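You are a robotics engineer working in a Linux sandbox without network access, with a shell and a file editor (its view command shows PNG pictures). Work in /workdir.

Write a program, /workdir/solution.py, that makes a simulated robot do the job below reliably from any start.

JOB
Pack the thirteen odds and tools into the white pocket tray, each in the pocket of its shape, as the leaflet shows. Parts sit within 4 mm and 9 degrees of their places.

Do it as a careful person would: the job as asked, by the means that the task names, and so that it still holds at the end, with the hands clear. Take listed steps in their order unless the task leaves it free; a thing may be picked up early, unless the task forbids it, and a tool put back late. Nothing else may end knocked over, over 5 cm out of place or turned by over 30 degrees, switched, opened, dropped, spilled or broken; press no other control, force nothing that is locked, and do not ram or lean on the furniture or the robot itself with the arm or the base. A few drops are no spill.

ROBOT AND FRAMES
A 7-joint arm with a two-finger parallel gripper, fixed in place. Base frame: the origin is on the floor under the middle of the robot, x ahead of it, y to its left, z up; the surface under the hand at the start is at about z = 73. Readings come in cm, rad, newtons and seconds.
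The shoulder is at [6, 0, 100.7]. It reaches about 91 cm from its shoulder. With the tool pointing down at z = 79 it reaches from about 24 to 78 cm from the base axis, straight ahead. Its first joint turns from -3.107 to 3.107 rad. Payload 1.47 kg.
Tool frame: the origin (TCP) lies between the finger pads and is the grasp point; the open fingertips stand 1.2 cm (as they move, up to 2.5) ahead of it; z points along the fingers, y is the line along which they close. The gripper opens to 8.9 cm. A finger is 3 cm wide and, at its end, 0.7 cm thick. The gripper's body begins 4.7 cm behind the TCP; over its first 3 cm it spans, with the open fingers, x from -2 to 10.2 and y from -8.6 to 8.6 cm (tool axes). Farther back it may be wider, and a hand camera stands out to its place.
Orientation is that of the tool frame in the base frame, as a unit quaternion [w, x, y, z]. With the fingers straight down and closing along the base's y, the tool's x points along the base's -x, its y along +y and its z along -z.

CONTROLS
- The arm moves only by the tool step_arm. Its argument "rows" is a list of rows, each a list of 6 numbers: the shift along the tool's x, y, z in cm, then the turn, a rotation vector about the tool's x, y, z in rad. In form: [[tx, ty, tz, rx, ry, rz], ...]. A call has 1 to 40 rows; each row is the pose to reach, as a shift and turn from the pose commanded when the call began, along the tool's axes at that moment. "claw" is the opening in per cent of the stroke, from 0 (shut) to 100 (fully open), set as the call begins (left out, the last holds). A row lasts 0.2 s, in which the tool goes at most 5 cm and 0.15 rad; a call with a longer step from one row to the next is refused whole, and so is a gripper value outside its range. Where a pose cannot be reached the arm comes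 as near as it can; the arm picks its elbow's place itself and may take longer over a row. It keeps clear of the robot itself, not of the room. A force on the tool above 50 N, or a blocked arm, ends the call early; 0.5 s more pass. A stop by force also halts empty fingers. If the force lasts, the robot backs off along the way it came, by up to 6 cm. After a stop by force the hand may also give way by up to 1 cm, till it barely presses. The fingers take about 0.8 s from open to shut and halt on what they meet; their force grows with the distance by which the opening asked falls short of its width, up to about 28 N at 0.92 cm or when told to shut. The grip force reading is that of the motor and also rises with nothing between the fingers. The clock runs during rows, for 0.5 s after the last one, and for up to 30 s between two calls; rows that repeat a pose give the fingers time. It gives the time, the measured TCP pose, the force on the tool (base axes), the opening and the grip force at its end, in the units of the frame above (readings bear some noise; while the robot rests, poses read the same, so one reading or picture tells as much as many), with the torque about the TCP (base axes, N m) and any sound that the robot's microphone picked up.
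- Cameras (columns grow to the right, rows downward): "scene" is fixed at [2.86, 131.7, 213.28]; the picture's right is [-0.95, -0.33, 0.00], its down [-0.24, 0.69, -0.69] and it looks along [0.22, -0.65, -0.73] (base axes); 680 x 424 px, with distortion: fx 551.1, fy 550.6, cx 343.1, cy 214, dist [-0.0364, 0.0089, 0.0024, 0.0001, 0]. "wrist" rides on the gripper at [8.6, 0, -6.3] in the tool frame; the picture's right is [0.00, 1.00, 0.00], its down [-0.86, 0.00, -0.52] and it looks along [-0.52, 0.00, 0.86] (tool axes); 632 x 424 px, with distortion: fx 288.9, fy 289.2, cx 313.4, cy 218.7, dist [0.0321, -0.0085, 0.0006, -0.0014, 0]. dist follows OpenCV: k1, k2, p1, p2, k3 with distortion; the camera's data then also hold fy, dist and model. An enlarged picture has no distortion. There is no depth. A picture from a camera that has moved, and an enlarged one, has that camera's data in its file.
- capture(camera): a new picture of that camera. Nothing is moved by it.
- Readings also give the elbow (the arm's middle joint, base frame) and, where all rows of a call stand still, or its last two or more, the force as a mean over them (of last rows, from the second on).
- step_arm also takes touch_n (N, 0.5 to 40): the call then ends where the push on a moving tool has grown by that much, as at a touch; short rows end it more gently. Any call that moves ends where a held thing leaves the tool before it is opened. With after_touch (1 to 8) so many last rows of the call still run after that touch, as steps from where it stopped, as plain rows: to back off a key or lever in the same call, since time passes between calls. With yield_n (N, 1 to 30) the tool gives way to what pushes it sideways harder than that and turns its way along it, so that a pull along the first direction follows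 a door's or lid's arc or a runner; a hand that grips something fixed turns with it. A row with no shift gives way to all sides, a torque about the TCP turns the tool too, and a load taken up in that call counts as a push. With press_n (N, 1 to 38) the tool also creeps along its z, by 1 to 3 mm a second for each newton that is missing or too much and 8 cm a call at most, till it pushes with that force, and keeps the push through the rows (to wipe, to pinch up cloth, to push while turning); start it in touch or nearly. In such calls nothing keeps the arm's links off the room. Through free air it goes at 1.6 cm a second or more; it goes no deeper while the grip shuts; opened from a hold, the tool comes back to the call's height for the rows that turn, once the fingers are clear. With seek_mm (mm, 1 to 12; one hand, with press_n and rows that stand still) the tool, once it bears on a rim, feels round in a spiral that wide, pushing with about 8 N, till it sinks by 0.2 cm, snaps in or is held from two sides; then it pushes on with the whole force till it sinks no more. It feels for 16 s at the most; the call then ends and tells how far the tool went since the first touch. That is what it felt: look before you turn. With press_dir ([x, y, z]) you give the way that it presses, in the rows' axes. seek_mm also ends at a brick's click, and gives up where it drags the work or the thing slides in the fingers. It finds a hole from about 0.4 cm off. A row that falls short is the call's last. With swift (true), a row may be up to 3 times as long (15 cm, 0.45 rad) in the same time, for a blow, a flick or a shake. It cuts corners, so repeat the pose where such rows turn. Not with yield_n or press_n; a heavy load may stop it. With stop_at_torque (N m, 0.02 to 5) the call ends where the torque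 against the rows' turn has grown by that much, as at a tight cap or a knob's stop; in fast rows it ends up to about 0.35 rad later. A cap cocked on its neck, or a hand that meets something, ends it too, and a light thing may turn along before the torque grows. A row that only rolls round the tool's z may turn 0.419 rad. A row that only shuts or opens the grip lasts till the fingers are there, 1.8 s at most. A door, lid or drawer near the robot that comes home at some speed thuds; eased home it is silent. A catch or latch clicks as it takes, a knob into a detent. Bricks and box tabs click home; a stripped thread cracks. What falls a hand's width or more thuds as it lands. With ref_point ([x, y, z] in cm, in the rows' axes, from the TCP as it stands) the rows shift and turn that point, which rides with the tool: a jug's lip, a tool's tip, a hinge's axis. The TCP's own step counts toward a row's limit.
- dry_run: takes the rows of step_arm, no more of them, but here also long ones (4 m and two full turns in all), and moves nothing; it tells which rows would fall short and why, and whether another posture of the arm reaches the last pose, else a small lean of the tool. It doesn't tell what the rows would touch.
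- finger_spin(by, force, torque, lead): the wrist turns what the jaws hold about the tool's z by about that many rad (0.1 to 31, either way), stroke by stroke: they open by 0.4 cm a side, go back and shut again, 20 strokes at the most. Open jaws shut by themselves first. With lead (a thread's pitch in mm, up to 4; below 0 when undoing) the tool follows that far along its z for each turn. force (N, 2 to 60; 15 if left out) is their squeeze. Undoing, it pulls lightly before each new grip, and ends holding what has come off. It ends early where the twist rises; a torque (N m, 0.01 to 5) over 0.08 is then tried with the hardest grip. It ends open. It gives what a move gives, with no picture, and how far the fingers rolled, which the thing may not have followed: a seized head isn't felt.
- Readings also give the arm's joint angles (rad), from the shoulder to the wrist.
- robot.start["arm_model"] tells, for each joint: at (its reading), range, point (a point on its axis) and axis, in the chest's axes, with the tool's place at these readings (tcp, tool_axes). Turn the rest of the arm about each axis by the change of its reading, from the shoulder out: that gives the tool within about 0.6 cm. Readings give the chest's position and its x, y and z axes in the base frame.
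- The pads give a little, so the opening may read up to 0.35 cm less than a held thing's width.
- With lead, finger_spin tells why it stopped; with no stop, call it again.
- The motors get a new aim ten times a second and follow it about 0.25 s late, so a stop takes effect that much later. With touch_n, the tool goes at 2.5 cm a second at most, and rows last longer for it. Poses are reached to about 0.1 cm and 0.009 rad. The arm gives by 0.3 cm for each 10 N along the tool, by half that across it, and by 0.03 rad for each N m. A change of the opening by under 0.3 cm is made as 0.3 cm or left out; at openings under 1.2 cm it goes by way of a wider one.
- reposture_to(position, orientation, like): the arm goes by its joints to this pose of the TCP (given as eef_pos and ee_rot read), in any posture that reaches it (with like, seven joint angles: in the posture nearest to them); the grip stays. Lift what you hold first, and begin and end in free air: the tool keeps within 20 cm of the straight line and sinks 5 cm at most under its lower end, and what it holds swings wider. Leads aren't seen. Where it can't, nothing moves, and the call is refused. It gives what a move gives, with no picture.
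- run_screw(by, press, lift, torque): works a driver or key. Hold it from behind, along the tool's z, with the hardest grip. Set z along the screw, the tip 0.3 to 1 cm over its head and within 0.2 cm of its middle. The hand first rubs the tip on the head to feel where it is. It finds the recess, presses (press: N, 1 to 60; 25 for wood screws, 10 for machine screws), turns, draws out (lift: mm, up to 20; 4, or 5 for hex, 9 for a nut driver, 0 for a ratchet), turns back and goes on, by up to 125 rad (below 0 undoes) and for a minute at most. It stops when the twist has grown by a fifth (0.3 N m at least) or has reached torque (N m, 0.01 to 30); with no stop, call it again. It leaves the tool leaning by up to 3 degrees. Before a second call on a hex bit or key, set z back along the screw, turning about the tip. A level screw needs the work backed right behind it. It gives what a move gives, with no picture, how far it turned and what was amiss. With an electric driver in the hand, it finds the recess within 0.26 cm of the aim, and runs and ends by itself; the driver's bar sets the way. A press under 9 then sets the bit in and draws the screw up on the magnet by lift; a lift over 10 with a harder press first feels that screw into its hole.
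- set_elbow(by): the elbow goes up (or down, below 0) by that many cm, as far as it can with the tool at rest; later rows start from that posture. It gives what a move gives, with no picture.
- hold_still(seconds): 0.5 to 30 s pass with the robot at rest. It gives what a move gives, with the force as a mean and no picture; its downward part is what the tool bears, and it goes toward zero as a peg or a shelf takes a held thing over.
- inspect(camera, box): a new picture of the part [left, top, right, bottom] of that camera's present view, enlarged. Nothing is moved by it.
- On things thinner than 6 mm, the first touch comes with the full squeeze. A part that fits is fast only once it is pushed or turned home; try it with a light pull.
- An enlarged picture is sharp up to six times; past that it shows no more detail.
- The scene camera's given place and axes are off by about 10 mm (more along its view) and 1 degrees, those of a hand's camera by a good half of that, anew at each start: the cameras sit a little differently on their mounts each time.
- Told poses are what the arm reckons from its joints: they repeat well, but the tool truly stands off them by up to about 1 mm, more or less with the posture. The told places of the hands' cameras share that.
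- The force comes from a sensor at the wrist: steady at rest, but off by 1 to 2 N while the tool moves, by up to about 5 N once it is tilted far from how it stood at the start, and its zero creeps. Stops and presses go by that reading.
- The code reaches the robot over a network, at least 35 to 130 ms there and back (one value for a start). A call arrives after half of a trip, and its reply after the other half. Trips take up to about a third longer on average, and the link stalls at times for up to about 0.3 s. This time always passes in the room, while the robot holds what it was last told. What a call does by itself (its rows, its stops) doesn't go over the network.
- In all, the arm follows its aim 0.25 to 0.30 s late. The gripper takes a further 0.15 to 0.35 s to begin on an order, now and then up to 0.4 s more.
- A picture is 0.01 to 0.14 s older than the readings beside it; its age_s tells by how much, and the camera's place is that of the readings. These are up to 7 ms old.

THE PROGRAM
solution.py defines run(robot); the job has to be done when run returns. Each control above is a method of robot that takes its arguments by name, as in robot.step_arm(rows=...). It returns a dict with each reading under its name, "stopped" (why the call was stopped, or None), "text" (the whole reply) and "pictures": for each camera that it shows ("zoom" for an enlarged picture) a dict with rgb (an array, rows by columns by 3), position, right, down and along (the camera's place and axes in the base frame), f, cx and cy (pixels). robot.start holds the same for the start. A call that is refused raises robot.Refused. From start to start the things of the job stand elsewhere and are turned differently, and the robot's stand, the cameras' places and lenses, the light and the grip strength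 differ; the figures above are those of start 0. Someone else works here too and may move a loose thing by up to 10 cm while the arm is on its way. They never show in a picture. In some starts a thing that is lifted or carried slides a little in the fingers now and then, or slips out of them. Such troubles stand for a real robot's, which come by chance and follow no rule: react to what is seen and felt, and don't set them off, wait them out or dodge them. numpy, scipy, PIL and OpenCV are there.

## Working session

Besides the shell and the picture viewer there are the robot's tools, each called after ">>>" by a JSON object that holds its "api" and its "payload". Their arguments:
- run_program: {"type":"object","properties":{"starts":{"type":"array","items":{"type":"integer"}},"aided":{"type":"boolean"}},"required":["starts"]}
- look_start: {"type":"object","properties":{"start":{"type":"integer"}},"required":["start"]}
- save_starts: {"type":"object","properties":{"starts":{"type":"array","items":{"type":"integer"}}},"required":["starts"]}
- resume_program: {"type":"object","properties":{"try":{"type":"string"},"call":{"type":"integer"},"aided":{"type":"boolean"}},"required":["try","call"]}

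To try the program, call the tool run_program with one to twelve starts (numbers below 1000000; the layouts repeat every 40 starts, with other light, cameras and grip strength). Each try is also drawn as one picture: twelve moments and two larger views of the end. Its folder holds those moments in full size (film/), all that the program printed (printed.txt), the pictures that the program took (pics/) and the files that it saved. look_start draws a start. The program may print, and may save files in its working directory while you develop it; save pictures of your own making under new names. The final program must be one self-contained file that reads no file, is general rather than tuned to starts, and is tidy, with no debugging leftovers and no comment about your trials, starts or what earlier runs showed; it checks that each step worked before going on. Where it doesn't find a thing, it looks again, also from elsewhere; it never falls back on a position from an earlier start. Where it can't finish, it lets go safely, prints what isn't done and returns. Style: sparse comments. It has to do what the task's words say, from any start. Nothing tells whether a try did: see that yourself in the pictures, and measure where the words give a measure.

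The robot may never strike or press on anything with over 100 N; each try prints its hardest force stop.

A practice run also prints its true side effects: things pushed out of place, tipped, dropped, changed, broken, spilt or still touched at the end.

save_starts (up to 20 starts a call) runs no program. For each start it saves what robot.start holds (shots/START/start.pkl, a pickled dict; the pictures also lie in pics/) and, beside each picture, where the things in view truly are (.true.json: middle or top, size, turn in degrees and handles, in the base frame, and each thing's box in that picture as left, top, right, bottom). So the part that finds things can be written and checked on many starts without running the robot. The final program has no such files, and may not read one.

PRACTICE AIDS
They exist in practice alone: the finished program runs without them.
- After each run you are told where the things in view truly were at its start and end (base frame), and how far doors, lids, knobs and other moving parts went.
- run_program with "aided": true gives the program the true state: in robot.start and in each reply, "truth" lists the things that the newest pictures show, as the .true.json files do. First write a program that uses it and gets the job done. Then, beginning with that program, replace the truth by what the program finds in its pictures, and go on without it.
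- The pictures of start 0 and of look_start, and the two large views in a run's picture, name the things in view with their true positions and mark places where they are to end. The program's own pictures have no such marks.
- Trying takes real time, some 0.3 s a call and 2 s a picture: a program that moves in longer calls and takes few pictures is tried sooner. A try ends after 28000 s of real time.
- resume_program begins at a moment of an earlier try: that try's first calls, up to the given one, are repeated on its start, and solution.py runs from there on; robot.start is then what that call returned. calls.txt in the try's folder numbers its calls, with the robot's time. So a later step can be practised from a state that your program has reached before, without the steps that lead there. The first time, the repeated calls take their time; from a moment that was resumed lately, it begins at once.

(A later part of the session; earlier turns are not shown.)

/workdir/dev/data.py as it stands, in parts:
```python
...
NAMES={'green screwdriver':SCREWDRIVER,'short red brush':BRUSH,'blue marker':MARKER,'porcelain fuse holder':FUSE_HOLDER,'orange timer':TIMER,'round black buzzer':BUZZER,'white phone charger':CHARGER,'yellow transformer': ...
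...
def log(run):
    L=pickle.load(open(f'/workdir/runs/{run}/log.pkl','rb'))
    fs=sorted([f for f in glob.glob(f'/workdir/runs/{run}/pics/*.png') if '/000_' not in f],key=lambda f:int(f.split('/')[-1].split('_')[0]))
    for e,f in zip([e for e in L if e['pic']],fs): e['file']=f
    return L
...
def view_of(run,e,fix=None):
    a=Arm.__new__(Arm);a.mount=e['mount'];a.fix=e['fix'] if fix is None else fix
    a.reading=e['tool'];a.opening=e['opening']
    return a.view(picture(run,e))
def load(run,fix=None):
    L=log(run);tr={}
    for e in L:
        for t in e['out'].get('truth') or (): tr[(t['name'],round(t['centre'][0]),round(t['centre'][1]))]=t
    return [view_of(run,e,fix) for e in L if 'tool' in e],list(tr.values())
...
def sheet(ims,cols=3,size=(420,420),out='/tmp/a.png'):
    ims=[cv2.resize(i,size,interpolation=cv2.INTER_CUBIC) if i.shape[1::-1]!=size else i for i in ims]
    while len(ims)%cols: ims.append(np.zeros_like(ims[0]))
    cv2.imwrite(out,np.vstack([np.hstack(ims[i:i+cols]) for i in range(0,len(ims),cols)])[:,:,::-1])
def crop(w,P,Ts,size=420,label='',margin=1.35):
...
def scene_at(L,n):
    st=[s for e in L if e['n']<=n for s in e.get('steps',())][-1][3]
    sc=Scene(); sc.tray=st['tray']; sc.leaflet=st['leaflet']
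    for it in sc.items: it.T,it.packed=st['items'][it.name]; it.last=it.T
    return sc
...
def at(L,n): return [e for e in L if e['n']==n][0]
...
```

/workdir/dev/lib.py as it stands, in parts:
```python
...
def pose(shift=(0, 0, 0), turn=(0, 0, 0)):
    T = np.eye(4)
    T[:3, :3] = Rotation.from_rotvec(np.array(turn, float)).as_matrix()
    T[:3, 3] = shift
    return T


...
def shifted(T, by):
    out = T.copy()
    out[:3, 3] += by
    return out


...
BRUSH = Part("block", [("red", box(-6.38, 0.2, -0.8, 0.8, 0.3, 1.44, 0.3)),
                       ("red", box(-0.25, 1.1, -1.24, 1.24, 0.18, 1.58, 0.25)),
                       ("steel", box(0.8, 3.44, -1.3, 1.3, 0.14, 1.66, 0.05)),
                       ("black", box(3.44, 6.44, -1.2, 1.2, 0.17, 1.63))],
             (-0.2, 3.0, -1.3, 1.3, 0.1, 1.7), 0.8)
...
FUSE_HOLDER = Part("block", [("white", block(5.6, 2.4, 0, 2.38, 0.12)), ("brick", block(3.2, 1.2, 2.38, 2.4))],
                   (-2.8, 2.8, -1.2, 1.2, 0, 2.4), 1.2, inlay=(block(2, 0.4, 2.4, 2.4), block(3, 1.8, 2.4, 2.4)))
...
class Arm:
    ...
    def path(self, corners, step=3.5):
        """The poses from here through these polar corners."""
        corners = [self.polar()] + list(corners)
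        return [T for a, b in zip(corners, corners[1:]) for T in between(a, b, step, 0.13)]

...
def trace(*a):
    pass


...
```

>>> {"api": "run_program", "payload": {"starts": [72,107,64,100,117,118], "aided": true}}

```text
start 72: the program ran to its end; ended at 1328 s after 894 calls; force stops 0; side effects: none; picture: runs/042_start72/film.png
truly, at the start (base frame, cm): white pocket tray middle [48.1, 33.7, 74.1], turned -52.0 degrees; green screwdriver middle [30.5, 63.7, 74.2], turned 66.0 degrees; short red brush middle [82.5, 25.4, 73.9], turned 99.0 degrees; blue marker middle [39.2, 57.3, 74.0], turned -94.0 degrees; porcelain fuse holder middle [69.4, 5.4, 74.2], turned -13.0 degrees; orange timer middle [62.7, 12.8, 74.5], turned -43.0 degrees; round black buzzer middle [54.8, 10.7, 74.0], turned 14.0 degrees; white phone charger middle [14.4, 40.2, 74.4], turned -143.0 degrees; yellow transformer middle [59.2, 3.7, 74.8], turned -103.0 degrees; dark red scent bottle middle [23.8, 42.0, 76.4], turned 75.0 degrees; teal block battery middle [32.2, 26.3, 75.4], turned -62.0 degrees; tall blue capacitor middle [25.3, 52.6, 75.1], turned -93.0 degrees; tall blue capacitor middle [45.4, 9.6, 75.1], turned 46.0 degrees; round silver motor middle [34.2, 18.9, 75.6], turned 96.0 degrees
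truly, at the end (base frame, cm): white pocket tray middle [48.1, 33.7, 74.1], turned -52.0 degrees; green screwdriver middle [37.9, 33.2, 75.1], turned -52.0 degrees; short red brush middle [49.4, 25.7, 75.3], turned -52.0 degrees; blue marker middle [40.4, 37.1, 75.3], turned -52.0 degrees; porcelain fuse holder middle [47.7, 21.1, 75.2], turned -51.0 degrees; orange timer middle [42.3, 42.9, 75.6], turned -52.0 degrees; round black buzzer middle [47.0, 37.3, 75.2], turned -10.0 degrees; white phone charger middle [51.6, 31.3, 75.4], turned -52.0 degrees; yellow transformer middle [56.0, 25.7, 75.7], turned -51.0 degrees; dark red scent bottle middle [47.1, 47.0, 77.0], turned -52.0 degrees; teal block battery middle [50.6, 42.5, 76.0], turned 38.0 degrees; tall blue capacitor middle [53.8, 38.4, 75.7], turned -52.0 degrees; tall blue capacitor middle [57.2, 34.2, 75.7], turned -53.0 degrees; round silver motor middle [60.9, 29.6, 76.2], turned 89.0 degrees; leaflet middle [66.6, 59.2, 86.3], turned -54.0 degrees
cpu 273 calls 894

start 107: the program ran to its end; ended at 732 s after 561 calls; force stops 0; side effects: none; picture: runs/042_start107/film.png
truly, at the start (base frame, cm): white pocket tray middle [49.4, 30.9, 74.1], turned -45.0 degrees; green screwdriver middle [38.8, 60.0, 74.2], turned 125.0 degrees; short red brush middle [77.4, 7.3, 73.9], turned 57.0 degrees; blue marker middle [22.7, 35.9, 74.0], turned -143.0 degrees; porcelain fuse holder middle [68.9, 16.4, 74.2], turned 86.0 degrees; orange timer middle [64.9, 8.8, 74.5], turned -138.0 degrees; round black buzzer middle [78.7, 24.2, 74.0], turned 67.0 degrees; white phone charger middle [10.3, 43.5, 74.4], turned -106.0 degrees; yellow transformer middle [69.5, 33.4, 74.8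], turned 98.0 degrees; dark red scent bottle middle [14.7, 38.0, 76.4], turned -160.0 degrees; teal block battery middle [23.4, 49.9, 75.4], turned -130.0 degrees; tall blue capacitor middle [40.2, 50.8, 75.1], turned 132.0 degrees; tall blue capacitor middle [68.0, -6.4, 75.1], turned 117.0 degrees; round silver motor middle [35.7, 18.3, 75.6], turned 31.0 degrees
truly, at the end (base frame, cm): white pocket tray middle [49.4, 30.9, 74.1], turned -45.0 degrees; green screwdriver middle [39.3, 29.2, 75.1], turned -45.0 degrees; short red brush middle [51.6, 23.1, 75.3], turned -44.0 degrees; blue marker middle [41.2, 33.3, 75.3], turned -45.0 degrees; porcelain fuse holder middle [50.5, 18.4, 75.2], turned 135.0 degrees; orange timer middle [42.6, 39.3, 75.6], turned -134.0 degrees; round black buzzer middle [47.9, 34.1, 75.2], turned 54.0 degrees; white phone charger middle [53.2, 28.9, 75.4], turned -45.0 degrees; yellow transformer middle [58.2, 23.9, 75.7], turned 135.0 degrees; dark red scent bottle middle [46.9, 43.9, 77.0], turned 135.0 degrees; teal block battery middle [50.9, 39.8, 76.0], turned 45.0 degrees; tall blue capacitor middle [58.4, 32.4, 75.7], turned 137.0 degrees; tall blue capacitor middle [54.5, 36.3, 75.7], turned 136.0 degrees; round silver motor middle [62.6, 28.3, 76.2], turned 31.0 degrees; leaflet middle [74.1, 51.6, 86.3], turned -41.0 degrees; stub aerial middle [10.3, 55.5, 76.5], turned -45.0 degrees
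cpu 67 calls 561

start 64: the program ran to its end; ended at 594 s after 466 calls; force stops 0; side effects: none; picture: runs/042_start64/film.png
truly, at the start (base frame, cm): white pocket tray middle [54.6, 32.3, 74.1], turned 136.0 degrees; green screwdriver middle [28.8, 64.4, 74.2], turned -130.0 degrees; short red brush middle [73.6, 10.8, 73.9], turned 83.0 degrees; blue marker middle [15.9, 49.9, 74.0], turned 150.0 degrees; porcelain fuse holder middle [64.5, 5.9, 74.2], turned -32.0 degrees; orange timer middle [51.8, 5.5, 74.5], turned 117.0 degrees; round black buzzer middle [46.9, 12.4, 74.0], turned -57.0 degrees; white phone charger middle [35.1, 59.2, 74.4], turned 165.0 degrees; yellow transformer middle [33.2, 20.3, 74.8], turned 81.0 degrees; dark red scent bottle middle [29.7, 34.2, 76.4], turned 156.0 degrees; teal block battery middle [24.6, 29.0, 75.4], turned 152.0 degrees; tall blue capacitor middle [42.0, 51.4, 75.1], turned -87.0 degrees; tall blue capacitor middle [74.7, 24.4, 75.1], turned 29.0 degrees; round silver motor middle [28.4, 46.8, 75.6], turned 83.0 degrees
truly, at the end (base frame, cm): white pocket tray middle [54.7, 32.3, 74.1], turned 136.0 degrees; green screwdriver middle [64.6, 34.0, 75.1], turned 136.0 degrees; short red brush middle [52.6, 39.9, 75.3], turned 136.0 degrees; blue marker middle [62.9, 30.0, 75.3], turned 136.0 degrees; porcelain fuse holder middle [53.6, 44.8, 75.2], turned -44.0 degrees; orange timer middle [61.5, 23.8, 75.6], turned 136.0 degrees; round black buzzer middle [56.3, 29.1, 75.2], turned -56.0 degrees; white phone charger middle [51.0, 34.2, 75.4], turned 136.0 degrees; yellow transformer middle [45.8, 39.3, 75.7], turned -45.0 degrees; dark red scent bottle middle [57.4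, 19.3, 77.0], turned 136.0 degrees; teal block battery middle [53.2, 23.4, 76.0], turned -135.0 degrees; tall blue capacitor middle [45.7, 30.7, 75.7], turned -45.0 degrees; tall blue capacitor middle [49.6, 26.9, 75.7], turned -45.0 degrees; round silver motor middle [41.5, 34.8, 76.2], turned 84.0 degrees; leaflet middle [70.8, 51.5, 86.3], turned -46.0 degrees
cpu 60 calls 466

start 100: the program ran to its end; ended at 1026 s after 759 calls; force stops 0; side effects: none; picture: runs/042_start100/film.png
truly, at the start (base frame, cm): white pocket tray middle [50.6, 35.0, 74.1], turned -45.0 degrees; green screwdriver middle [25.1, 59.0, 74.2], turned 53.0 degrees; short red brush middle [54.5, 7.9, 73.9], turned 114.0 degrees; blue marker middle [38.1, 70.5, 74.0], turned -143.0 degrees; porcelain fuse holder middle [70.7, 6.7, 74.2], turned 61.0 degrees; orange timer middle [64.9, -1.9, 74.5], turned 121.0 degrees; round black buzzer middle [73.0, 21.9, 74.0], turned 90.0 degrees; white phone charger middle [25.8, 42.0, 74.4], turned 15.0 degrees; yellow transformer middle [62.0, 15.2, 74.8], turned -159.0 degrees; dark red scent bottle middle [52.0, 54.1, 76.4], turned -88.0 degrees; teal block battery middle [31.5, 53.7, 75.4], turned 30.0 degrees; tall blue capacitor middle [28.8, 34.7, 75.1], turned -170.0 degrees; tall blue capacitor middle [36.0, 23.2, 75.1], turned 108.0 degrees; round silver motor middle [17.5, 48.2, 75.6], turned 29.0 degrees
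truly, at the end (base frame, cm): white pocket tray middle [50.6, 35.0, 74.1], turned -45.0 degrees; green screwdriver middle [40.5, 33.5, 75.1], turned -44.0 degrees; short red brush middle [52.6, 27.3, 75.3], turned -45.0 degrees; blue marker middle [42.3, 37.4, 75.3], turned -45.0 degrees; porcelain fuse holder middle [51.5, 22.5, 75.2], turned -45.0 degrees; orange timer middle [43.9, 43.6, 75.6], turned 135.0 degrees; round black buzzer middle [49.1, 38.4, 75.2], turned 97.0 degrees; white phone charger middle [54.3, 33.0, 75.4], turned -45.0 degrees; yellow transformer middle [59.4, 28.0, 75.7], turned 135.0 degrees; dark red scent bottle middle [48.0, 48.0, 77.0], turned -45.0 degrees; teal block battery middle [52.1, 44.0, 76.0], turned 45.0 degrees; tall blue capacitor middle [59.5, 36.7, 75.7], turned -47.0 degrees; tall blue capacitor middle [55.9, 40.3, 75.7], turned 136.0 degrees; round silver motor middle [63.8, 32.4, 76.2], turned 29.0 degrees; leaflet middle [79.9, 53.2, 86.3], turned -37.0 degrees
cpu 89 calls 759

start 117: the program ran to its end; ended at 699 s after 532 calls; force stops 0; side effects: none; picture: runs/042_start117/film.png
truly, at the start (base frame, cm): white pocket tray middle [40.9, 41.1, 74.1], turned -48.0 degrees; green screwdriver middle [25.0, 73.3, 74.2], turned 59.0 degrees; short red brush middle [67.5, 28.5, 73.9], turned -128.0 degrees; blue marker middle [29.6, 65.2, 74.0], turned 71.0 degrees; porcelain fuse holder middle [53.9, 5.4, 74.2], turned -31.0 degrees; orange timer middle [42.7, 11.8, 74.5], turned -145.0 degrees; round black buzzer middle [57.4, 23.5, 74.0], turned -51.0 degrees; white phone charger middle [-0.4, 53.8, 74.4], turned -180.0 degrees; yellow transformer middle [63.3, 6.2, 74.8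], turned -168.0 degrees; dark red scent bottle middle [12.0, 41.4, 76.4], turned -157.0 degrees; teal block battery middle [41.5, 70.3, 75.4], turned 100.0 degrees; tall blue capacitor middle [19.1, 41.4, 75.1], turned -40.0 degrees; tall blue capacitor middle [73.6, 21.4, 75.1], turned -143.0 degrees; round silver motor middle [30.5, 24.7, 75.6], turned 76.0 degrees
truly, at the end (base frame, cm): white pocket tray middle [40.9, 41.1, 74.1], turned -48.0 degrees; green screwdriver middle [30.8, 40.1, 75.1], turned -48.0 degrees; short red brush middle [42.7, 33.3, 75.3], turned -48.0 degrees; blue marker middle [33.0, 44.0, 75.3], turned -48.0 degrees; porcelain fuse holder middle [41.3, 28.6, 75.2], turned -48.0 degrees; orange timer middle [34.5, 49.9, 75.6], turned -137.0 degrees; round black buzzer middle [39.6, 44.5, 75.2], turned -36.0 degrees; white phone charger middle [44.6, 39.0, 75.4], turned -48.0 degrees; yellow transformer middle [49.3, 33.6, 75.7], turned 132.0 degrees; dark red scent bottle middle [39.0, 54.2, 77.0], turned 132.0 degrees; teal block battery middle [42.9, 49.9, 76.0], turned 42.0 degrees; tall blue capacitor middle [46.3, 46.1, 75.7], turned -48.0 degrees; tall blue capacitor middle [49.8, 42.3, 75.7], turned -47.0 degrees; round silver motor middle [53.9, 37.9, 76.2], turned 73.0 degrees; leaflet middle [67.8, 58.5, 86.3], turned -43.0 degrees
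cpu 68 calls 532

start 118: the program ran to its end; ended at 653 s after 522 calls; force stops 0; side effects: none; picture: runs/042_start118/film.png
truly, at the start (base frame, cm): white pocket tray middle [48.5, -7.4, 74.1], turned -89.0 degrees; green screwdriver middle [63.6, 31.2, 74.2], turned 7.0 degrees; short red brush middle [40.6, -29.9, 73.9], turned 163.0 degrees; blue marker middle [63.2, 22.0, 74.0], turned -21.0 degrees; porcelain fuse holder middle [26.5, -37.6, 74.2], turned 27.0 degrees; orange timer middle [59.5, -29.1, 74.5], turned 60.0 degrees; round black buzzer middle [42.9, -40.9, 74.0], turned 37.0 degrees; white phone charger middle [29.0, 27.6, 74.4], turned 38.0 degrees; yellow transformer middle [25.0, -24.1, 74.8], turned -111.0 degrees; dark red scent bottle middle [34.7, 18.5, 76.4], turned -34.0 degrees; teal block battery middle [41.0, 13.5, 75.4], turned -35.0 degrees; tall blue capacitor middle [45.9, 13.4, 75.1], turned 150.0 degrees; tall blue capacitor middle [33.4, -7.8, 75.1], turned 124.0 degrees; round silver motor middle [29.4, -0.8, 75.6], turned -17.0 degrees; leaflet middle [77.7, -7.6, 86.3], turned -96.0 degrees
truly, at the end (base frame, cm): white pocket tray middle [48.5, -7.4, 74.1], turned -89.0 degrees; green screwdriver middle [40.2, -1.5, 75.1], turned -88.0 degrees; short red brush middle [44.7, -14.4, 75.3], turned -89.0 degrees; blue marker middle [44.4, 0.0, 75.3], turned -88.0 degrees; porcelain fuse holder middle [40.6, -17.1, 75.2], turned 91.0 degrees; orange timer middle [49.5, 3.5, 75.6], turned 61.0 degrees; round black buzzer middle [49.8, -3.9, 75.2], turned 54.0 degrees; white phone charger middle [49.9, -11.4, 75.4], turned -89.0 degrees; yellow transformer middle [50.1, -18.6,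 75.7], turned -89.0 degrees; dark red scent bottle middle [55.8, 3.9, 77.0], turned -88.0 degrees; teal block battery middle [55.9, -2.0, 76.0], turned 1.0 degrees; tall blue capacitor middle [56.0, -7.3, 75.7], turned 91.0 degrees; tall blue capacitor middle [56.1, -12.5, 75.7], turned 89.0 degrees; round silver motor middle [56.2, -18.5, 76.2], turned -15.0 degrees; leaflet middle [77.7, -7.6, 86.3], turned -96.0 degrees
cpu 70 calls 522
```

```bash
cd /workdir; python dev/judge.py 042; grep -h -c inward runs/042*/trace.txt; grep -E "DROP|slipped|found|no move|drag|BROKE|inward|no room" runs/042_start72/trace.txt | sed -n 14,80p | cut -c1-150
```

```text
042_start64 ['marker 0.1cm 0deg tilt 12'] order ok {'slipped': 4, 'slid': 2, 'lowered': 15} cpu 60 calls 466
042_start72 ALL IN (0.22) ['screwdriver', 'brush', 'marker', 'fuse holder', 'timer', 'buzzer', 'charger', 'transformer', 'bottle', 'battery', 'first capacitor', 'second capacitor', 'motor', 'brush'] {'slipped': 4, 'slid': 4, 'lowered': 24, 'askew': 2, 'reposture': 2, 'short': 1} cpu 273 calls 894
042_start100 ['marker 0.2cm 0deg tilt 45'] order ok {'slipped': 4, 'lowered': 24, 'tray lost': 2, 'reposture': 1} cpu 89 calls 759
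042_start107 ['marker 0.1cm 0deg tilt 8'] order ok {'slipped': 4, 'slid': 1, 'lowered': 16} cpu 67 calls 561
042_start117 ALL IN (0.17) order ok {'slipped': 4, 'slid': 2, 'lowered': 17} cpu 68 calls 532
042_start118 ALL IN (0.21) order ok {'slipped': 5, 'lowered': 15, 'short': 1} cpu 70 calls 522
13
9
9
7
8
7
37 inward screwdriver [ 3.4 -8.3  0. ]
71 inward brush [-9.  0.  0.]
129 inward fuse holder [-2.8  1.1  0. ]
133 DROP fuse holder [55.1 17.1 80.4]
133 slipped fuse holder
139 found fuse holder 0.79 [58.9 10.9 74.9] [ 0.1  0.1 -1. ]
178 found fuse holder 0.5 [51.7 30.1 78.4] [ 1.   0.1 -0.1]
231 found fuse holder 0.41 [14.9 76.4 74.2] [-0.  0. -1.]
269 found fuse holder 0.51 [51.6 32.2 78.1] [ 1.  0. -0.]
319 found fuse holder 0.39 [51.3 24.3 77.3] [ 1.  -0.1  0.1]
446 DROP buzzer [49.6 31.4 80. ]
446 slipped buzzer
452 found buzzer 0.84 [52.6 27.5 76.2] [-0. -0.  1.]
502 inward charger [3.1 7.4 0. ]
506 DROP charger [19.9 47.4 80.5]
506 slipped charger
512 found charger 0.83 [17.6 47.9 74.5] [-0. -0.  1.]
602 inward battery [3.7 1.5 0. ]
661 inward second capacitor [7.4 3.1 0. ]
665 DROP second capacitor [53.5 14.3 81.1]
665 slipped second capacitor
671 found second capacitor 0.73 [54.9  9.9 74.3] [-0.  1. -0.]
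734 found second capacitor 0.72 [22.3 41.3 74.3] [0. 1. 0.]
837 inward motor [2.7 6.5 0. ]
```

```bash
cd /workdir/dev; cat > t_roll.py <<'E'
from data import *
import os
for run in sorted(map(os.path.basename,sum((glob.glob(f'/workdir/runs/{p}*') for p in sys.argv[1:]),[]))):
    if not os.path.exists(f'/workdir/runs/{run}/log.pkl'): continue
    L=pickle.load(open(f'/workdir/runs/{run}/log.pkl','rb'));last=None;out=[]
    for e in L:
        for t in e['out'].get('truth') or ():
            if t['name']=='blue marker' and (last is None or abs(t['tilt']-last)>1): last=t['tilt'];out.append((e['n'],last,t['centre'][2]))
    tr=open(f'/workdir/runs/{run}/trace.txt').read().split('\n')
    ev=[' '.join(l.split()[:2]) for l in tr if 'marker' in l and l.split()[1] in('move','seated','slipped','DROP','inward')]
    print(run,out,ev[:5])
E
python t_roll.py 042 041 040 039 038; sed -n '/^133 DROP/,/^446 DROP/p' ../runs/042_start72/trace.txt | cut -c1-170
```

```text
038_start130 [(1, 0, 74.0), (195, 7, 75.3)] ['86 move', '108 seated', '594 seated']
038_start132 [(1, 0, 74.0)] ['76 move', '98 seated', '577 seated']
038_start134 [(1, 0, 74.0), (427, 5, 75.3)] ['77 move', '99 seated', '577 seated']
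038_start141 [(1, 0, 74.0), (99, 9, 75.3)] ['82 move', '104 seated', '590 seated']
038_start150 [(1, 0, 74.0), (111, 31, 74.0), (112, 79, 74.0), (139, 90, 75.3), (856, 87, 75.3), (2140, 89, 75.3)] ['100 move', '111 slipped', '117 seated', '122 move', '144 seated']
039_start143 [(1, 0, 74.0)] ['76 move', '98 seated', '526 seated']
039_start150 [(1, 0, 74.0), (117, 4, 75.3), (118, 12, 75.3), (464, 1, 75.3), (465, 12, 75.3), (491, 16, 75.3), (641, 8, 75.3), (642, 1, 75.3), (643, 10, 75.3), (644, 3, 75.3), (646, 5, 75.3), (647, 1, 75.3), (648, 5, 75.3), (649, 2, 75.3), (650, 8, 75.3), (651, 6, 75.3), (652, 1, 75.3), (653, 10, 75.3), (654, 4, 75.3), (656, 7, 75.3), (657, 10, 75.3), (660, 5, 75.3), (662, 7, 75.3), (663, 2, 75.3), (664, 8, 75.3), (665, 11, 75.3), (668, 6, 75.3), (670, 2, 75.3), (671, 7, 75.3), (672, 4, 75.3), (674, 12, 75.3), (675, 8, 75.3), (678, 10, 75.3), (680, 2, 75.3), (682, 4, 75.3), (683, 6, 75.3), (684, 8, 75.3), (686, 2, 75.3), (688, 7, 75.3), (689, 11, 75.3), (690, 1, 75.3), (691, 6, 75.3), (692, 4, 75.3), (696, 8, 75.3), (697, 10, 75.3), (698, 1, 75.3), (699, 4, 75.3), (701, 8, 75.3), (702, 4, 75.3), (703, 1, 75.3), (704, 7, 75.3), (705, 10, 75.3), (706, 6, 75.3)] ['100 move', '122 seated', '706 seated']
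040_start150 [(1, 0, 74.0)] ['100 move', '122 seated', '489 seated']
040_start44 [(1, 0, 74.0)] ['82 move', '104 seated', '473 seated']
040_start62 [(1, 0, 74.0)] ['90 move', '112 seated', '482 seated']
040_start64 [(1, 0, 74.0)] ['86 move', '108 seated', '715 seated']
040_start72 [(1, 0, 74.0)] ['129 move', '151 seated', '675 seated']
040_start74 [(1, 0, 74.0)] ['76 move', '98 seated', '457 seated']
041_start100 [(1, 0, 74.0), (264, 8, 75.3), (265, 3, 75.3), (266, 5, 75.3), (267, 9, 75.3), (268, 4, 75.3), (269, 8, 75.3), (270, 6, 75.3), (271, 0, 75.3), (272, 10, 75.3), (273, 7, 75.3), (274, 4, 75.3), (277, 8, 75.3), (279, 5, 75.3), (280, 2, 75.3), (281, 8, 75.3), (282, 5, 75.3), (284, 10, 75.3), (285, 2, 75.3), (287, 6, 75.3), (289, 1, 75.3), (290, 6, 75.3), (291, 8, 75.3), (292, 3, 75.3), (294, 11, 75.3), (295, 1, 75.3), (296, 8, 75.3), (297, 1, 75.3), (298, 6, 75.3), (299, 2, 75.3), (302, 8, 75.3), (303, 5, 75.3), (305, 11, 75.3), (306, 6, 75.3), (307, 10, 75.3), (308, 3, 75.3), (309, 5, 75.3), (310, 7, 75.3), (312, 2, 75.3), (313, 7, 75.3), (314, 3, 75.3), (316, 6, 75.3), (319, 8, 75.3), (320, 2, 75.3), (321, 5, 75.3), (322, 8, 75.3), (324, 0, 75.3), (325, 2, 75.3), (326, 9, 75.3), (327, 5, 75.3), (329, 7, 75.3), (330, 4, 75.3), (332, 2, 75.3), (333, 9, 75.3), (334, 4, 75.3), (335, 8, 75.3), (336, 1, 75.3), (337, 8, 75.3), (338, 1, 75.3), (339, 7, 75.3), (340, 9, 75.3), (341, 3, 75.3), (342, 8, 75.3), (343, 6, 75.3), (345, 4, 75.3), (348, 10, 75.3), (350, 8, 75.3), (351, 4, 75.3), (352, 7, 75.3), (354, 3, 75.3), (356, 11, 75.3), (357, 1, 75.3), (358, 9, 75.3), (359, 4, 75.3), (360, 8, 75.3), (361, 6, 75.3), (362, 8, 75.3), (363, 2, 75.3), (364, 6, 75.3), (365, 1, 75.3), (366, 7, 75.3), (367, 2, 75.3), (369, 9, 75.3), (371, 1, 75.3), (372, 8, 75.3), (373, 2, 75.3), (374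, 10, 75.3), (375, 3, 75.3), (376, 6, 75.3), (378, 8, 75.3), (379, 2, 75.3), (380, 8, 75.3), (382, 5, 75.3), (384, 10, 75.3), (385, 2, 75.3), (386, 11, 75.3), (387, 1, 75.3), (388, 3, 75.3), (389, 7, 75.3), (390, 1, 75.3), (392, 9, 75.3), (393, 6, 75.3), (395, 9, 75.3), (398, 5, 75.3), (399, 0, 75.3), (400, 8, 75.3)] ['76 move', '96 move', '118 seated', '509 seated']
041_start102 [(1, 0, 74.0), (95, 10, 75.3), (114, 5, 75.3), (115, 9, 75.3), (297, 5, 75.3), (391, 0, 75.3)] ['78 move', '100 seated', '629 seated']
041_start103 [(1, 0, 74.0)] ['76 move', '98 seated', '642 seated']
041_start107 [(1, 0, 74.0)] ['76 move', '98 seated', '905 seated', '1481 seated']
041_start64 [(1, 0, 74.0)] ['82 move', '104 seated', '521 seated']
041_start72 [(1, 0, 74.0)] ['104 move', '126 seated', '910 seated', '1015 seated', '1120 seated']
042_start100 [(1, 0, 74.0), (382, 22, 75.3), (418, 34, 75.3), (419, 23, 75.3), (421, 29, 75.3), (423, 23, 75.3), (424, 30, 75.3), (425, 40, 75.3), (426, 36, 75.3), (427, 24, 75.3), (428, 41, 75.3), (429, 33, 75.3), (430, 31, 75.3), (431, 42, 75.3), (432, 31, 75.3), (433, 40, 75.3), (435, 43, 75.3), (436, 35, 75.3), (437, 31, 75.3), (438, 34, 75.3), (439, 36, 75.3), (440, 44, 75.3), (441, 36, 75.3), (442, 43, 75.3), (443, 30, 75.3), (444, 41, 75.3), (445, 30, 75.3), (446, 37, 75.3), (447, 42, 75.3), (448, 31, 75.3), (449, 25, 75.3), (450, 36, 75.3), (451, 43, 75.3), (452, 25, 75.3), (453, 35, 75.3), (454, 26, 75.3), (455, 34, 75.3), (456, 25, 75.3), (457, 35, 75.3), (458, 44, 75.3), (459, 36, 75.3), (460, 44, 75.3), (462, 30, 75.3), (463, 26, 75.3), (464, 38, 75.3), (465, 41, 75.3), (466, 43, 75.3), (467, 33, 75.3), (468, 39, 75.3), (469, 28, 75.3), (470, 44, 75.3), (471, 35, 75.3), (472, 26, 75.3), (473, 44, 75.3), (474, 26, 75.3), (475, 38, 75.3), (476,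 28, 75.3), (477, 33, 75.3), (478, 44, 75.3), (479, 37, 75.3), (480, 26, 75.3), (481, 41, 75.3), (482, 43, 75.3), (484, 41, 75.3), (485, 26, 75.3), (486, 44, 75.3), (487, 27, 75.3), (488, 37, 75.3), (489, 28, 75.3), (490, 31, 75.3), (491, 28, 75.3), (492, 36, 75.3), (493, 45, 75.3), (535, 36, 75.3), (536, 45, 75.3)] ['80 move', '89 inward', '102 move', '124 seated', '759 seated']
042_start107 [(1, 0, 74.0), (99, 8, 75.3)] ['80 move', '89 inward', '104 seated', '561 seated']
042_start117 [(1, 0, 74.0)] ['84 move', '106 seated', '532 seated']
042_start118 [(1, 0, 74.0)] ['82 move', '91 inward', '106 seated', '522 seated']
042_start64 [(1, 0, 74.0), (99, 10, 75.3), (100, 13, 75.3), (230, 1, 75.3), (231, 13, 75.3)] ['80 move', '89 inward', '104 seated', '466 seated']
042_start72 [(1, 0, 74.0)] ['96 move', '118 seated', '859 seated', '894 seated']
133 DROP fuse holder [55.1 17.1 80.4]
133 slipped fuse holder
139 found fuse holder 0.79 [58.9 10.9 74.9] [ 0.1  0.1 -1. ]
140 move fuse holder False 8.9 (0, 0) [ 0.21 52.46 76.42 -0.14 -0.77 -0.07] [ 1.11 55.54 75.92 -0.62  0.37  1.03]
146 sight fuse holder (0.84, 0.95, 1.0, array([-0.04, -0.28, -0.4 ]))
146 sight buzzer (0.86, 0.88, 1.0, array([-1.3 , -0.18,  0.06]))
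147 ends [(-0.89, 0.0), (-0.02, 0.06), (0.89, 0.26), (0.02, 0.11)] []
148 move fuse holder True 5.3 (0, 0) [ 0.2  53.96 76.78  0.06 -0.01 -0.1 ] [ 0.47 46.57 77.63  0.   -0.01  0.2 ]
154 sight fuse holder (0.64, 0.97, 0.92, array([ 0.04, -0.1 ,  2.3 ]))
157 sight fuse holder (0.5, 0.95, 0.87, array([-0.02, -0.01,  2.37]))
159 down True [0.01 0.02 0.  ]
160 gripped 5.61 5.6
161 in hand 0.35 250 [ 0.02 -0.02  0.02] [ 0.    -0.     0.001]
164 held 0.42
164 line up 0.07 0.83
166 held 0.37
166 line up 0.05 0.76
168 lowered 0.11 False to seat -0.04 [0.09 0.  ]
174 seated fuse holder 0.29 [ 0.11 -0.04 -0.03]
178 found fuse holder 0.5 [51.7 30.1 78.4] [ 1.   0.1 -0.1]
179 move fuse holder False 6.4 (0, 0) [ 0.58 52.89 78.56  0.11 -0.78 -3.09] [ 1.08 62.09 76.14  0.77 -0.33  1.16]
185 sight fuse holder (0.33, 0.38, 0.44, array([-6.2 , -3.75, -2.06]))
188 repostured [ 0.74 -0.26 -0.02  1.99  0.    1.42  0.  ] 
231 found fuse holder 0.41 [14.9 76.4 74.2] [-0.  0. -1.]
232 move fuse holder False 7.6 (0, 0) [ 1.44 75.73 75.98  0.82 -0.62  0.94] [ 1.06 62.2  77.78  0.54  0.02 -1.54]
235 sight fuse holder (0.34, 0.53, 1.0, array([-0.24,  0.04, -0.04]))
238 short  [ 0.37 -0.02  0.25] [ 0.   -0.   -0.01]
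269 found fuse holder 0.51 [51.6 32.2 78.1] [ 1.  0. -0.]
270 move fuse holder False 6.8 (0, 0) [ 0.61 54.23 78.78  0.05 -0.54 -3.07] [ 1.07 61.89 75.83  0.97 -0.41  1.17]
276 sight fuse holder (0.28, 0.32, 1.0, array([-5.13, -4.22, -1.96]))
319 found fuse holder 0.39 [51.3 24.3 77.3] [ 1.  -0.1  0.1]
320 move fuse holder False 5.7 (0, 0) [ 0.49 52.92 79.83 -0.    0.55  0.19] [ 1.05 61.24 75.92  0.9  -0.36  1.19]
326 sight fuse holder (0.44, 0.9, 1.0, array([-1.77, -1.67, -1.99]))
327 ends [(-0.77, 0.16), (0.53, 0.0), (0.77, 0.11), (-0.53, 0.25)] []
328 move fuse holder False 2.9 (0, 0) [ 0.47 46.67 77.77 -0.   -0.    0.2 ] [ 1.09 62.16 76.79 -0.01 -0.01 -1.05]
334 sight fuse holder (0.51, 0.89, 1.0, array([-0.03,  0.09,  0.04]))
337 sight fuse holder (0.44, 0.56, 1.0, array([-0.  , -0.  ,  0.07]))
339 down True [-0.04  0.08 -0.04]
340 gripped 5.61 5.6
341 in hand 0.56 131 [0.04 0.05 0.  ] [0.002 0.002 0.004]
344 held 0.95
344 line up 0.05 None
346 held 0.97
346 line up 0.09 None
348 lowered 0.25 True to seat -0.1 [0.   0.05]
352 move fuse holder False 6.3 (0, 0) [ 1.11 61.44 76.04 -0.69 -0.37 -1.08] [ 1.08 60.56 75.87  0.09 -0.79 -3.03]
355 sight fuse holder (0.47, 0.91, 1.0, array([-0.07, -0.01,  0.01]))
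356 ends [(0.0, 0.11), (1.0, 0.0), (-0.0, 0.05), (-1.0, 0.0)] [[0.0, -0.0, 1.0], [1.0, 0.0, -0.0]]
357 move fuse holder False 6.2 (0, 0) [ 1.11 61.38 76.04 -0.69 -0.37 -1.08] [ 1.08 60.56 75.87  0.09 -0.79 -3.03]
359 sight fuse holder (0.72, 0.91, 1.0, array([0.01, 0.03, 0.01]))
361 sight fuse holder (0.72, 0.9, 1.0, array([-0.02, -0.01, -0.07]))
363 down True [-0.05 -0.03 -0.03]
364 gripped 5.61 5.6
365 in hand 0.87 204 [0.05 0.01 0.04] [ 0. -0.  0.]
368 held 0.65
368 line up 0.06 None
370 held 0.64
370 line up 0.05 None
372 lowered 0.03 False to seat 1.37 [0.05 0.03]
377 repostured [ 1.04 -0.26  0.04  1.99  0.01  1.42 -0.01] 
379 move fuse holder True 2.7 (0, 0) [ 1.09 62.22 78.03  0.01  0.    0.12] [ 0.47 46.57 77.63  0.   -0.    0.2 ]
382 sight fuse holder (0.94, 0.96, 1.0, array([ 0.15, -0.11, -1.34]))
383 ends [(0.87, 0.46), (0.48, 0.01), (-0.87, 0.3), (-0.48, 0.3)] [[-0.4, -0.9, -0.0], [-0.0, 0.0, -1.0], [-0.4, -0.9, 0.0]]
384 move fuse holder True 2.7 (0, 0) [ 1.08 62.18 76.68  0.    0.    0.02] [ 0.47 46.62 77.63 -0.    0.    0.2 ]
386 sight fuse holder (0.94, 0.96, 1.0, array([0.03, 0.  , 0.02]))
388 sight fuse holder (0.93, 0.96, 1.0, array([-0.  , -0.01, -0.02]))
390 down True [-0.03 -0.04  0.01]
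391 gripped 5.61 5.6
392 in hand 0.96 250 [0.04 0.02 0.04] [0.001 0.001 0.002]
395 held 0.93
395 line up 0.06 0.84
397 held 0.86
397 line up 0.05 0.79
399 lowered 0.18 False to seat -0.06 [ 0.06 -0.  ]
405 seated fuse holder 0.92 [ 0.06 -0.05 -0.01]
407 move timer True 2.6 (0, 0) [ 0.22 58.3  76.74  0.    0.    0.56] [ 0.87 56.19 77.75  0.    0.   -0.2 ]
410 sight timer (0.73, 0.81, 1.0, array([-0.  ,  0.07,  0.04]))
412 move timer True 2.6 (0, 0) [ 0.22 58.31 76.75  0.    0.    0.62] [ 0.87 56.13 77.75 -0.   -0.   -0.2 ]
414 sight timer (0.71, 0.8, 1.0, array([0.01, 0.01, 0.03]))
416 sight timer (0.77, 0.83, 1.0, array([ 0.01, -0.01, -0.05]))
418 down True [ 0.01 -0.02 -0.02]
419 gripped 5.21 5.2
420 in hand 0.82 246 [ 0.03 -0.02 -0.03] [ 0.003 -0.003  0.   ]
423 held 0.85
423 line up 0.21 0.91
425 held 0.87
425 line up 0.07 0.8
427 lowered 0.19 True to seat -0.1 [0.03 0.04]
433 seated timer 0.8 [-0.03  0.    0.01]
435 move buzzer True 2.7 (0, 0) [ 0.22 48.09 76.63  0.    0.    0.57] [ 0.74 55.22 77.89  0.    0.01 -0.07]
438 sight buzzer (0.88, 0.9, 1.0, array([ 0.16,  0.09, -0.  ]))
440 sight buzzer (0.78, 0.81, 1.0, array([ 0.01, -0.03,  0.04]))
442 down True [-0.03 -0.05 -0.01]
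443 gripped 3.91 4.0
444 in hand 0.7 206 [ 0.01 -0.02 -0.01] [-0.001 -0.001 -0.   ]
446 DROP buzzer [49.6 31.4 80. ]
```

```bash
cd /workdir/dev; sed -n '/^8[45][0-9] seated screwdriver/,$p' ../runs/042_start72/trace.txt | head -40 | cut -c1-150; python - <<'E'
from data import *
run='042_start72';L=log(run)
ims=[]
for n in (139,146,147,157,174,326):
    e=at(L,n);v=view_of(run,e)
    t=[t for t in e['out']['truth'] if NAMES.get(t['name']) is FUSE_HOLDER]
    print(n,t and {k:t[0][k] for k in('centre','yaw','tilt')})
    T=scene_at(L,n).items[3].T if n!=139 else None
    if T is None or n>170: T=shifted(pose(turn=(0,0,np.radians(t[0]['yaw']))),np.array(t[0]['centre'])-(0,0,1.2))
    ims.append(crop(v,FUSE_HOLDER,[T],margin=1.6,label=n))
sheet(ims)
for e in L:
    if e['n'] in (850,858,859,864,894):
        print(e['n'],[{k:t[k] for k in('centre','yaw','tilt')} for t in e['out'].get('truth') or () if NAMES.get(t['name']) is BRUSH])
E
```

```text
859 seated screwdriver 0.9 [-0.19 -0.11  0.03]
859 seated brush 0.35 [-0.04 -0.08  0.02]
859   askew 0.79 [ 0.33 -0.34  0.27] [ 0.04 -0.06 -0.  ]
859 seated marker 0.82 [0.06 0.04 0.02]
859 seated fuse holder 0.89 [ 0.04 -0.06 -0.03]
859 seated timer 0.8 [ 0.01 -0.01  0.02]
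859 seated buzzer 0.86 [0.09 0.06 0.  ]
859 seated charger 0.88 [ 0.09 -0.03 -0.03]
859 seated transformer 0.82 [-0.02 -0.02 -0.04]
859 seated bottle 0.66 [0.06 0.   0.01]
859 seated battery 0.71 [-0.04  0.07  0.03]
859 seated first capacitor 0.82 [-0.06  0.03  0.01]
859 seated second capacitor 0.85 [ 0.07 -0.04  0.02]
859 seated motor 0.46 [-0.05  0.06  0.07]
861 move brush True 6.7 (0, 0) [ 0.5  50.58 78.4   0.01 -0.04  1.75] [ 0.5  50.63 78.03  0.06  0.01  1.74]
867 sight brush (0.65, 0.71, 1.0, array([ 0.03, -0.01, -0.02]))
870 sight brush (0.7, 0.77, 1.0, array([-0.04,  0.03,  0.05]))
872 down True [0.07 0.   0.01]
873 gripped 2.6 2.6
874 in hand 0.74 143 [ 0.01 -0.05 -0.08] [-0.003 -0.     0.009]
877 held 0.58
877   slid 0.77 [-0.03  0.02 -0.33] [0.001 0.001 0.001]
877 line up 0.08 0.77
879 held 0.7
879 line up 0.1 0.76
881 lowered 0.0 False to seat -0.1 [ 0.02 -0.05]
887 seated brush 0.65 [ 0.09 -0.01  0.05]
894 seated screwdriver 0.89 [-0.2  -0.12  0.02]
894 seated brush 0.8 [ 0.08 -0.01  0.07]
894 seated marker 0.8 [0.07 0.03 0.04]
894 seated fuse holder 0.9 [ 0.04 -0.07 -0.02]
894 seated timer 0.81 [-0.01 -0.02  0.03]
894 seated buzzer 0.85 [0.09 0.05 0.02]
894 seated charger 0.87 [ 0.1  -0.03 -0.01]
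894 seated transformer 0.81 [-0.02 -0.01 -0.03]
894 seated bottle 0.62 [ 0.06 -0.03  0.03]
894 seated battery 0.68 [-0.04  0.07  0.05]
894 seated first capacitor 0.82 [-0.06  0.03  0.04]
894 seated second capacitor 0.87 [ 0.07 -0.04  0.03]
894 seated motor 0.53 [-0.04 -0.11  0.  ]
139 {'centre': [59.0, 10.7, 74.2], 'yaw': 96.0, 'tilt': 90}
146 {'centre': [59.0, 10.7, 74.2], 'yaw': 96.0, 'tilt': 90}
147 {'centre': [59.0, 10.7, 74.2], 'yaw': 96.0, 'tilt': 90}
157 {'centre': [59.0, 10.7, 74.2], 'yaw': 96.0, 'tilt': 90}
174 {'centre': [47.7, 21.1, 75.2], 'yaw': 128.0, 'tilt': 90}
326 {'centre': [47.7, 21.1, 75.2], 'yaw': 128.0, 'tilt': 90}
850 [{'centre': [49.6, 25.4, 75.5], 'yaw': -53.0, 'tilt': 4}]
858 [{'centre': [49.6, 25.4, 75.5], 'yaw': -53.0, 'tilt': 4}]
859 [{'centre': [49.6, 25.4, 75.5], 'yaw': -53.0, 'tilt': 4}]
864 [{'centre': [49.6, 25.4, 75.5], 'yaw': -53.0, 'tilt': 4}]
894 [{'centre': [49.4, 25.7, 75.3], 'yaw': -52.0, 'tilt': 0}]
```

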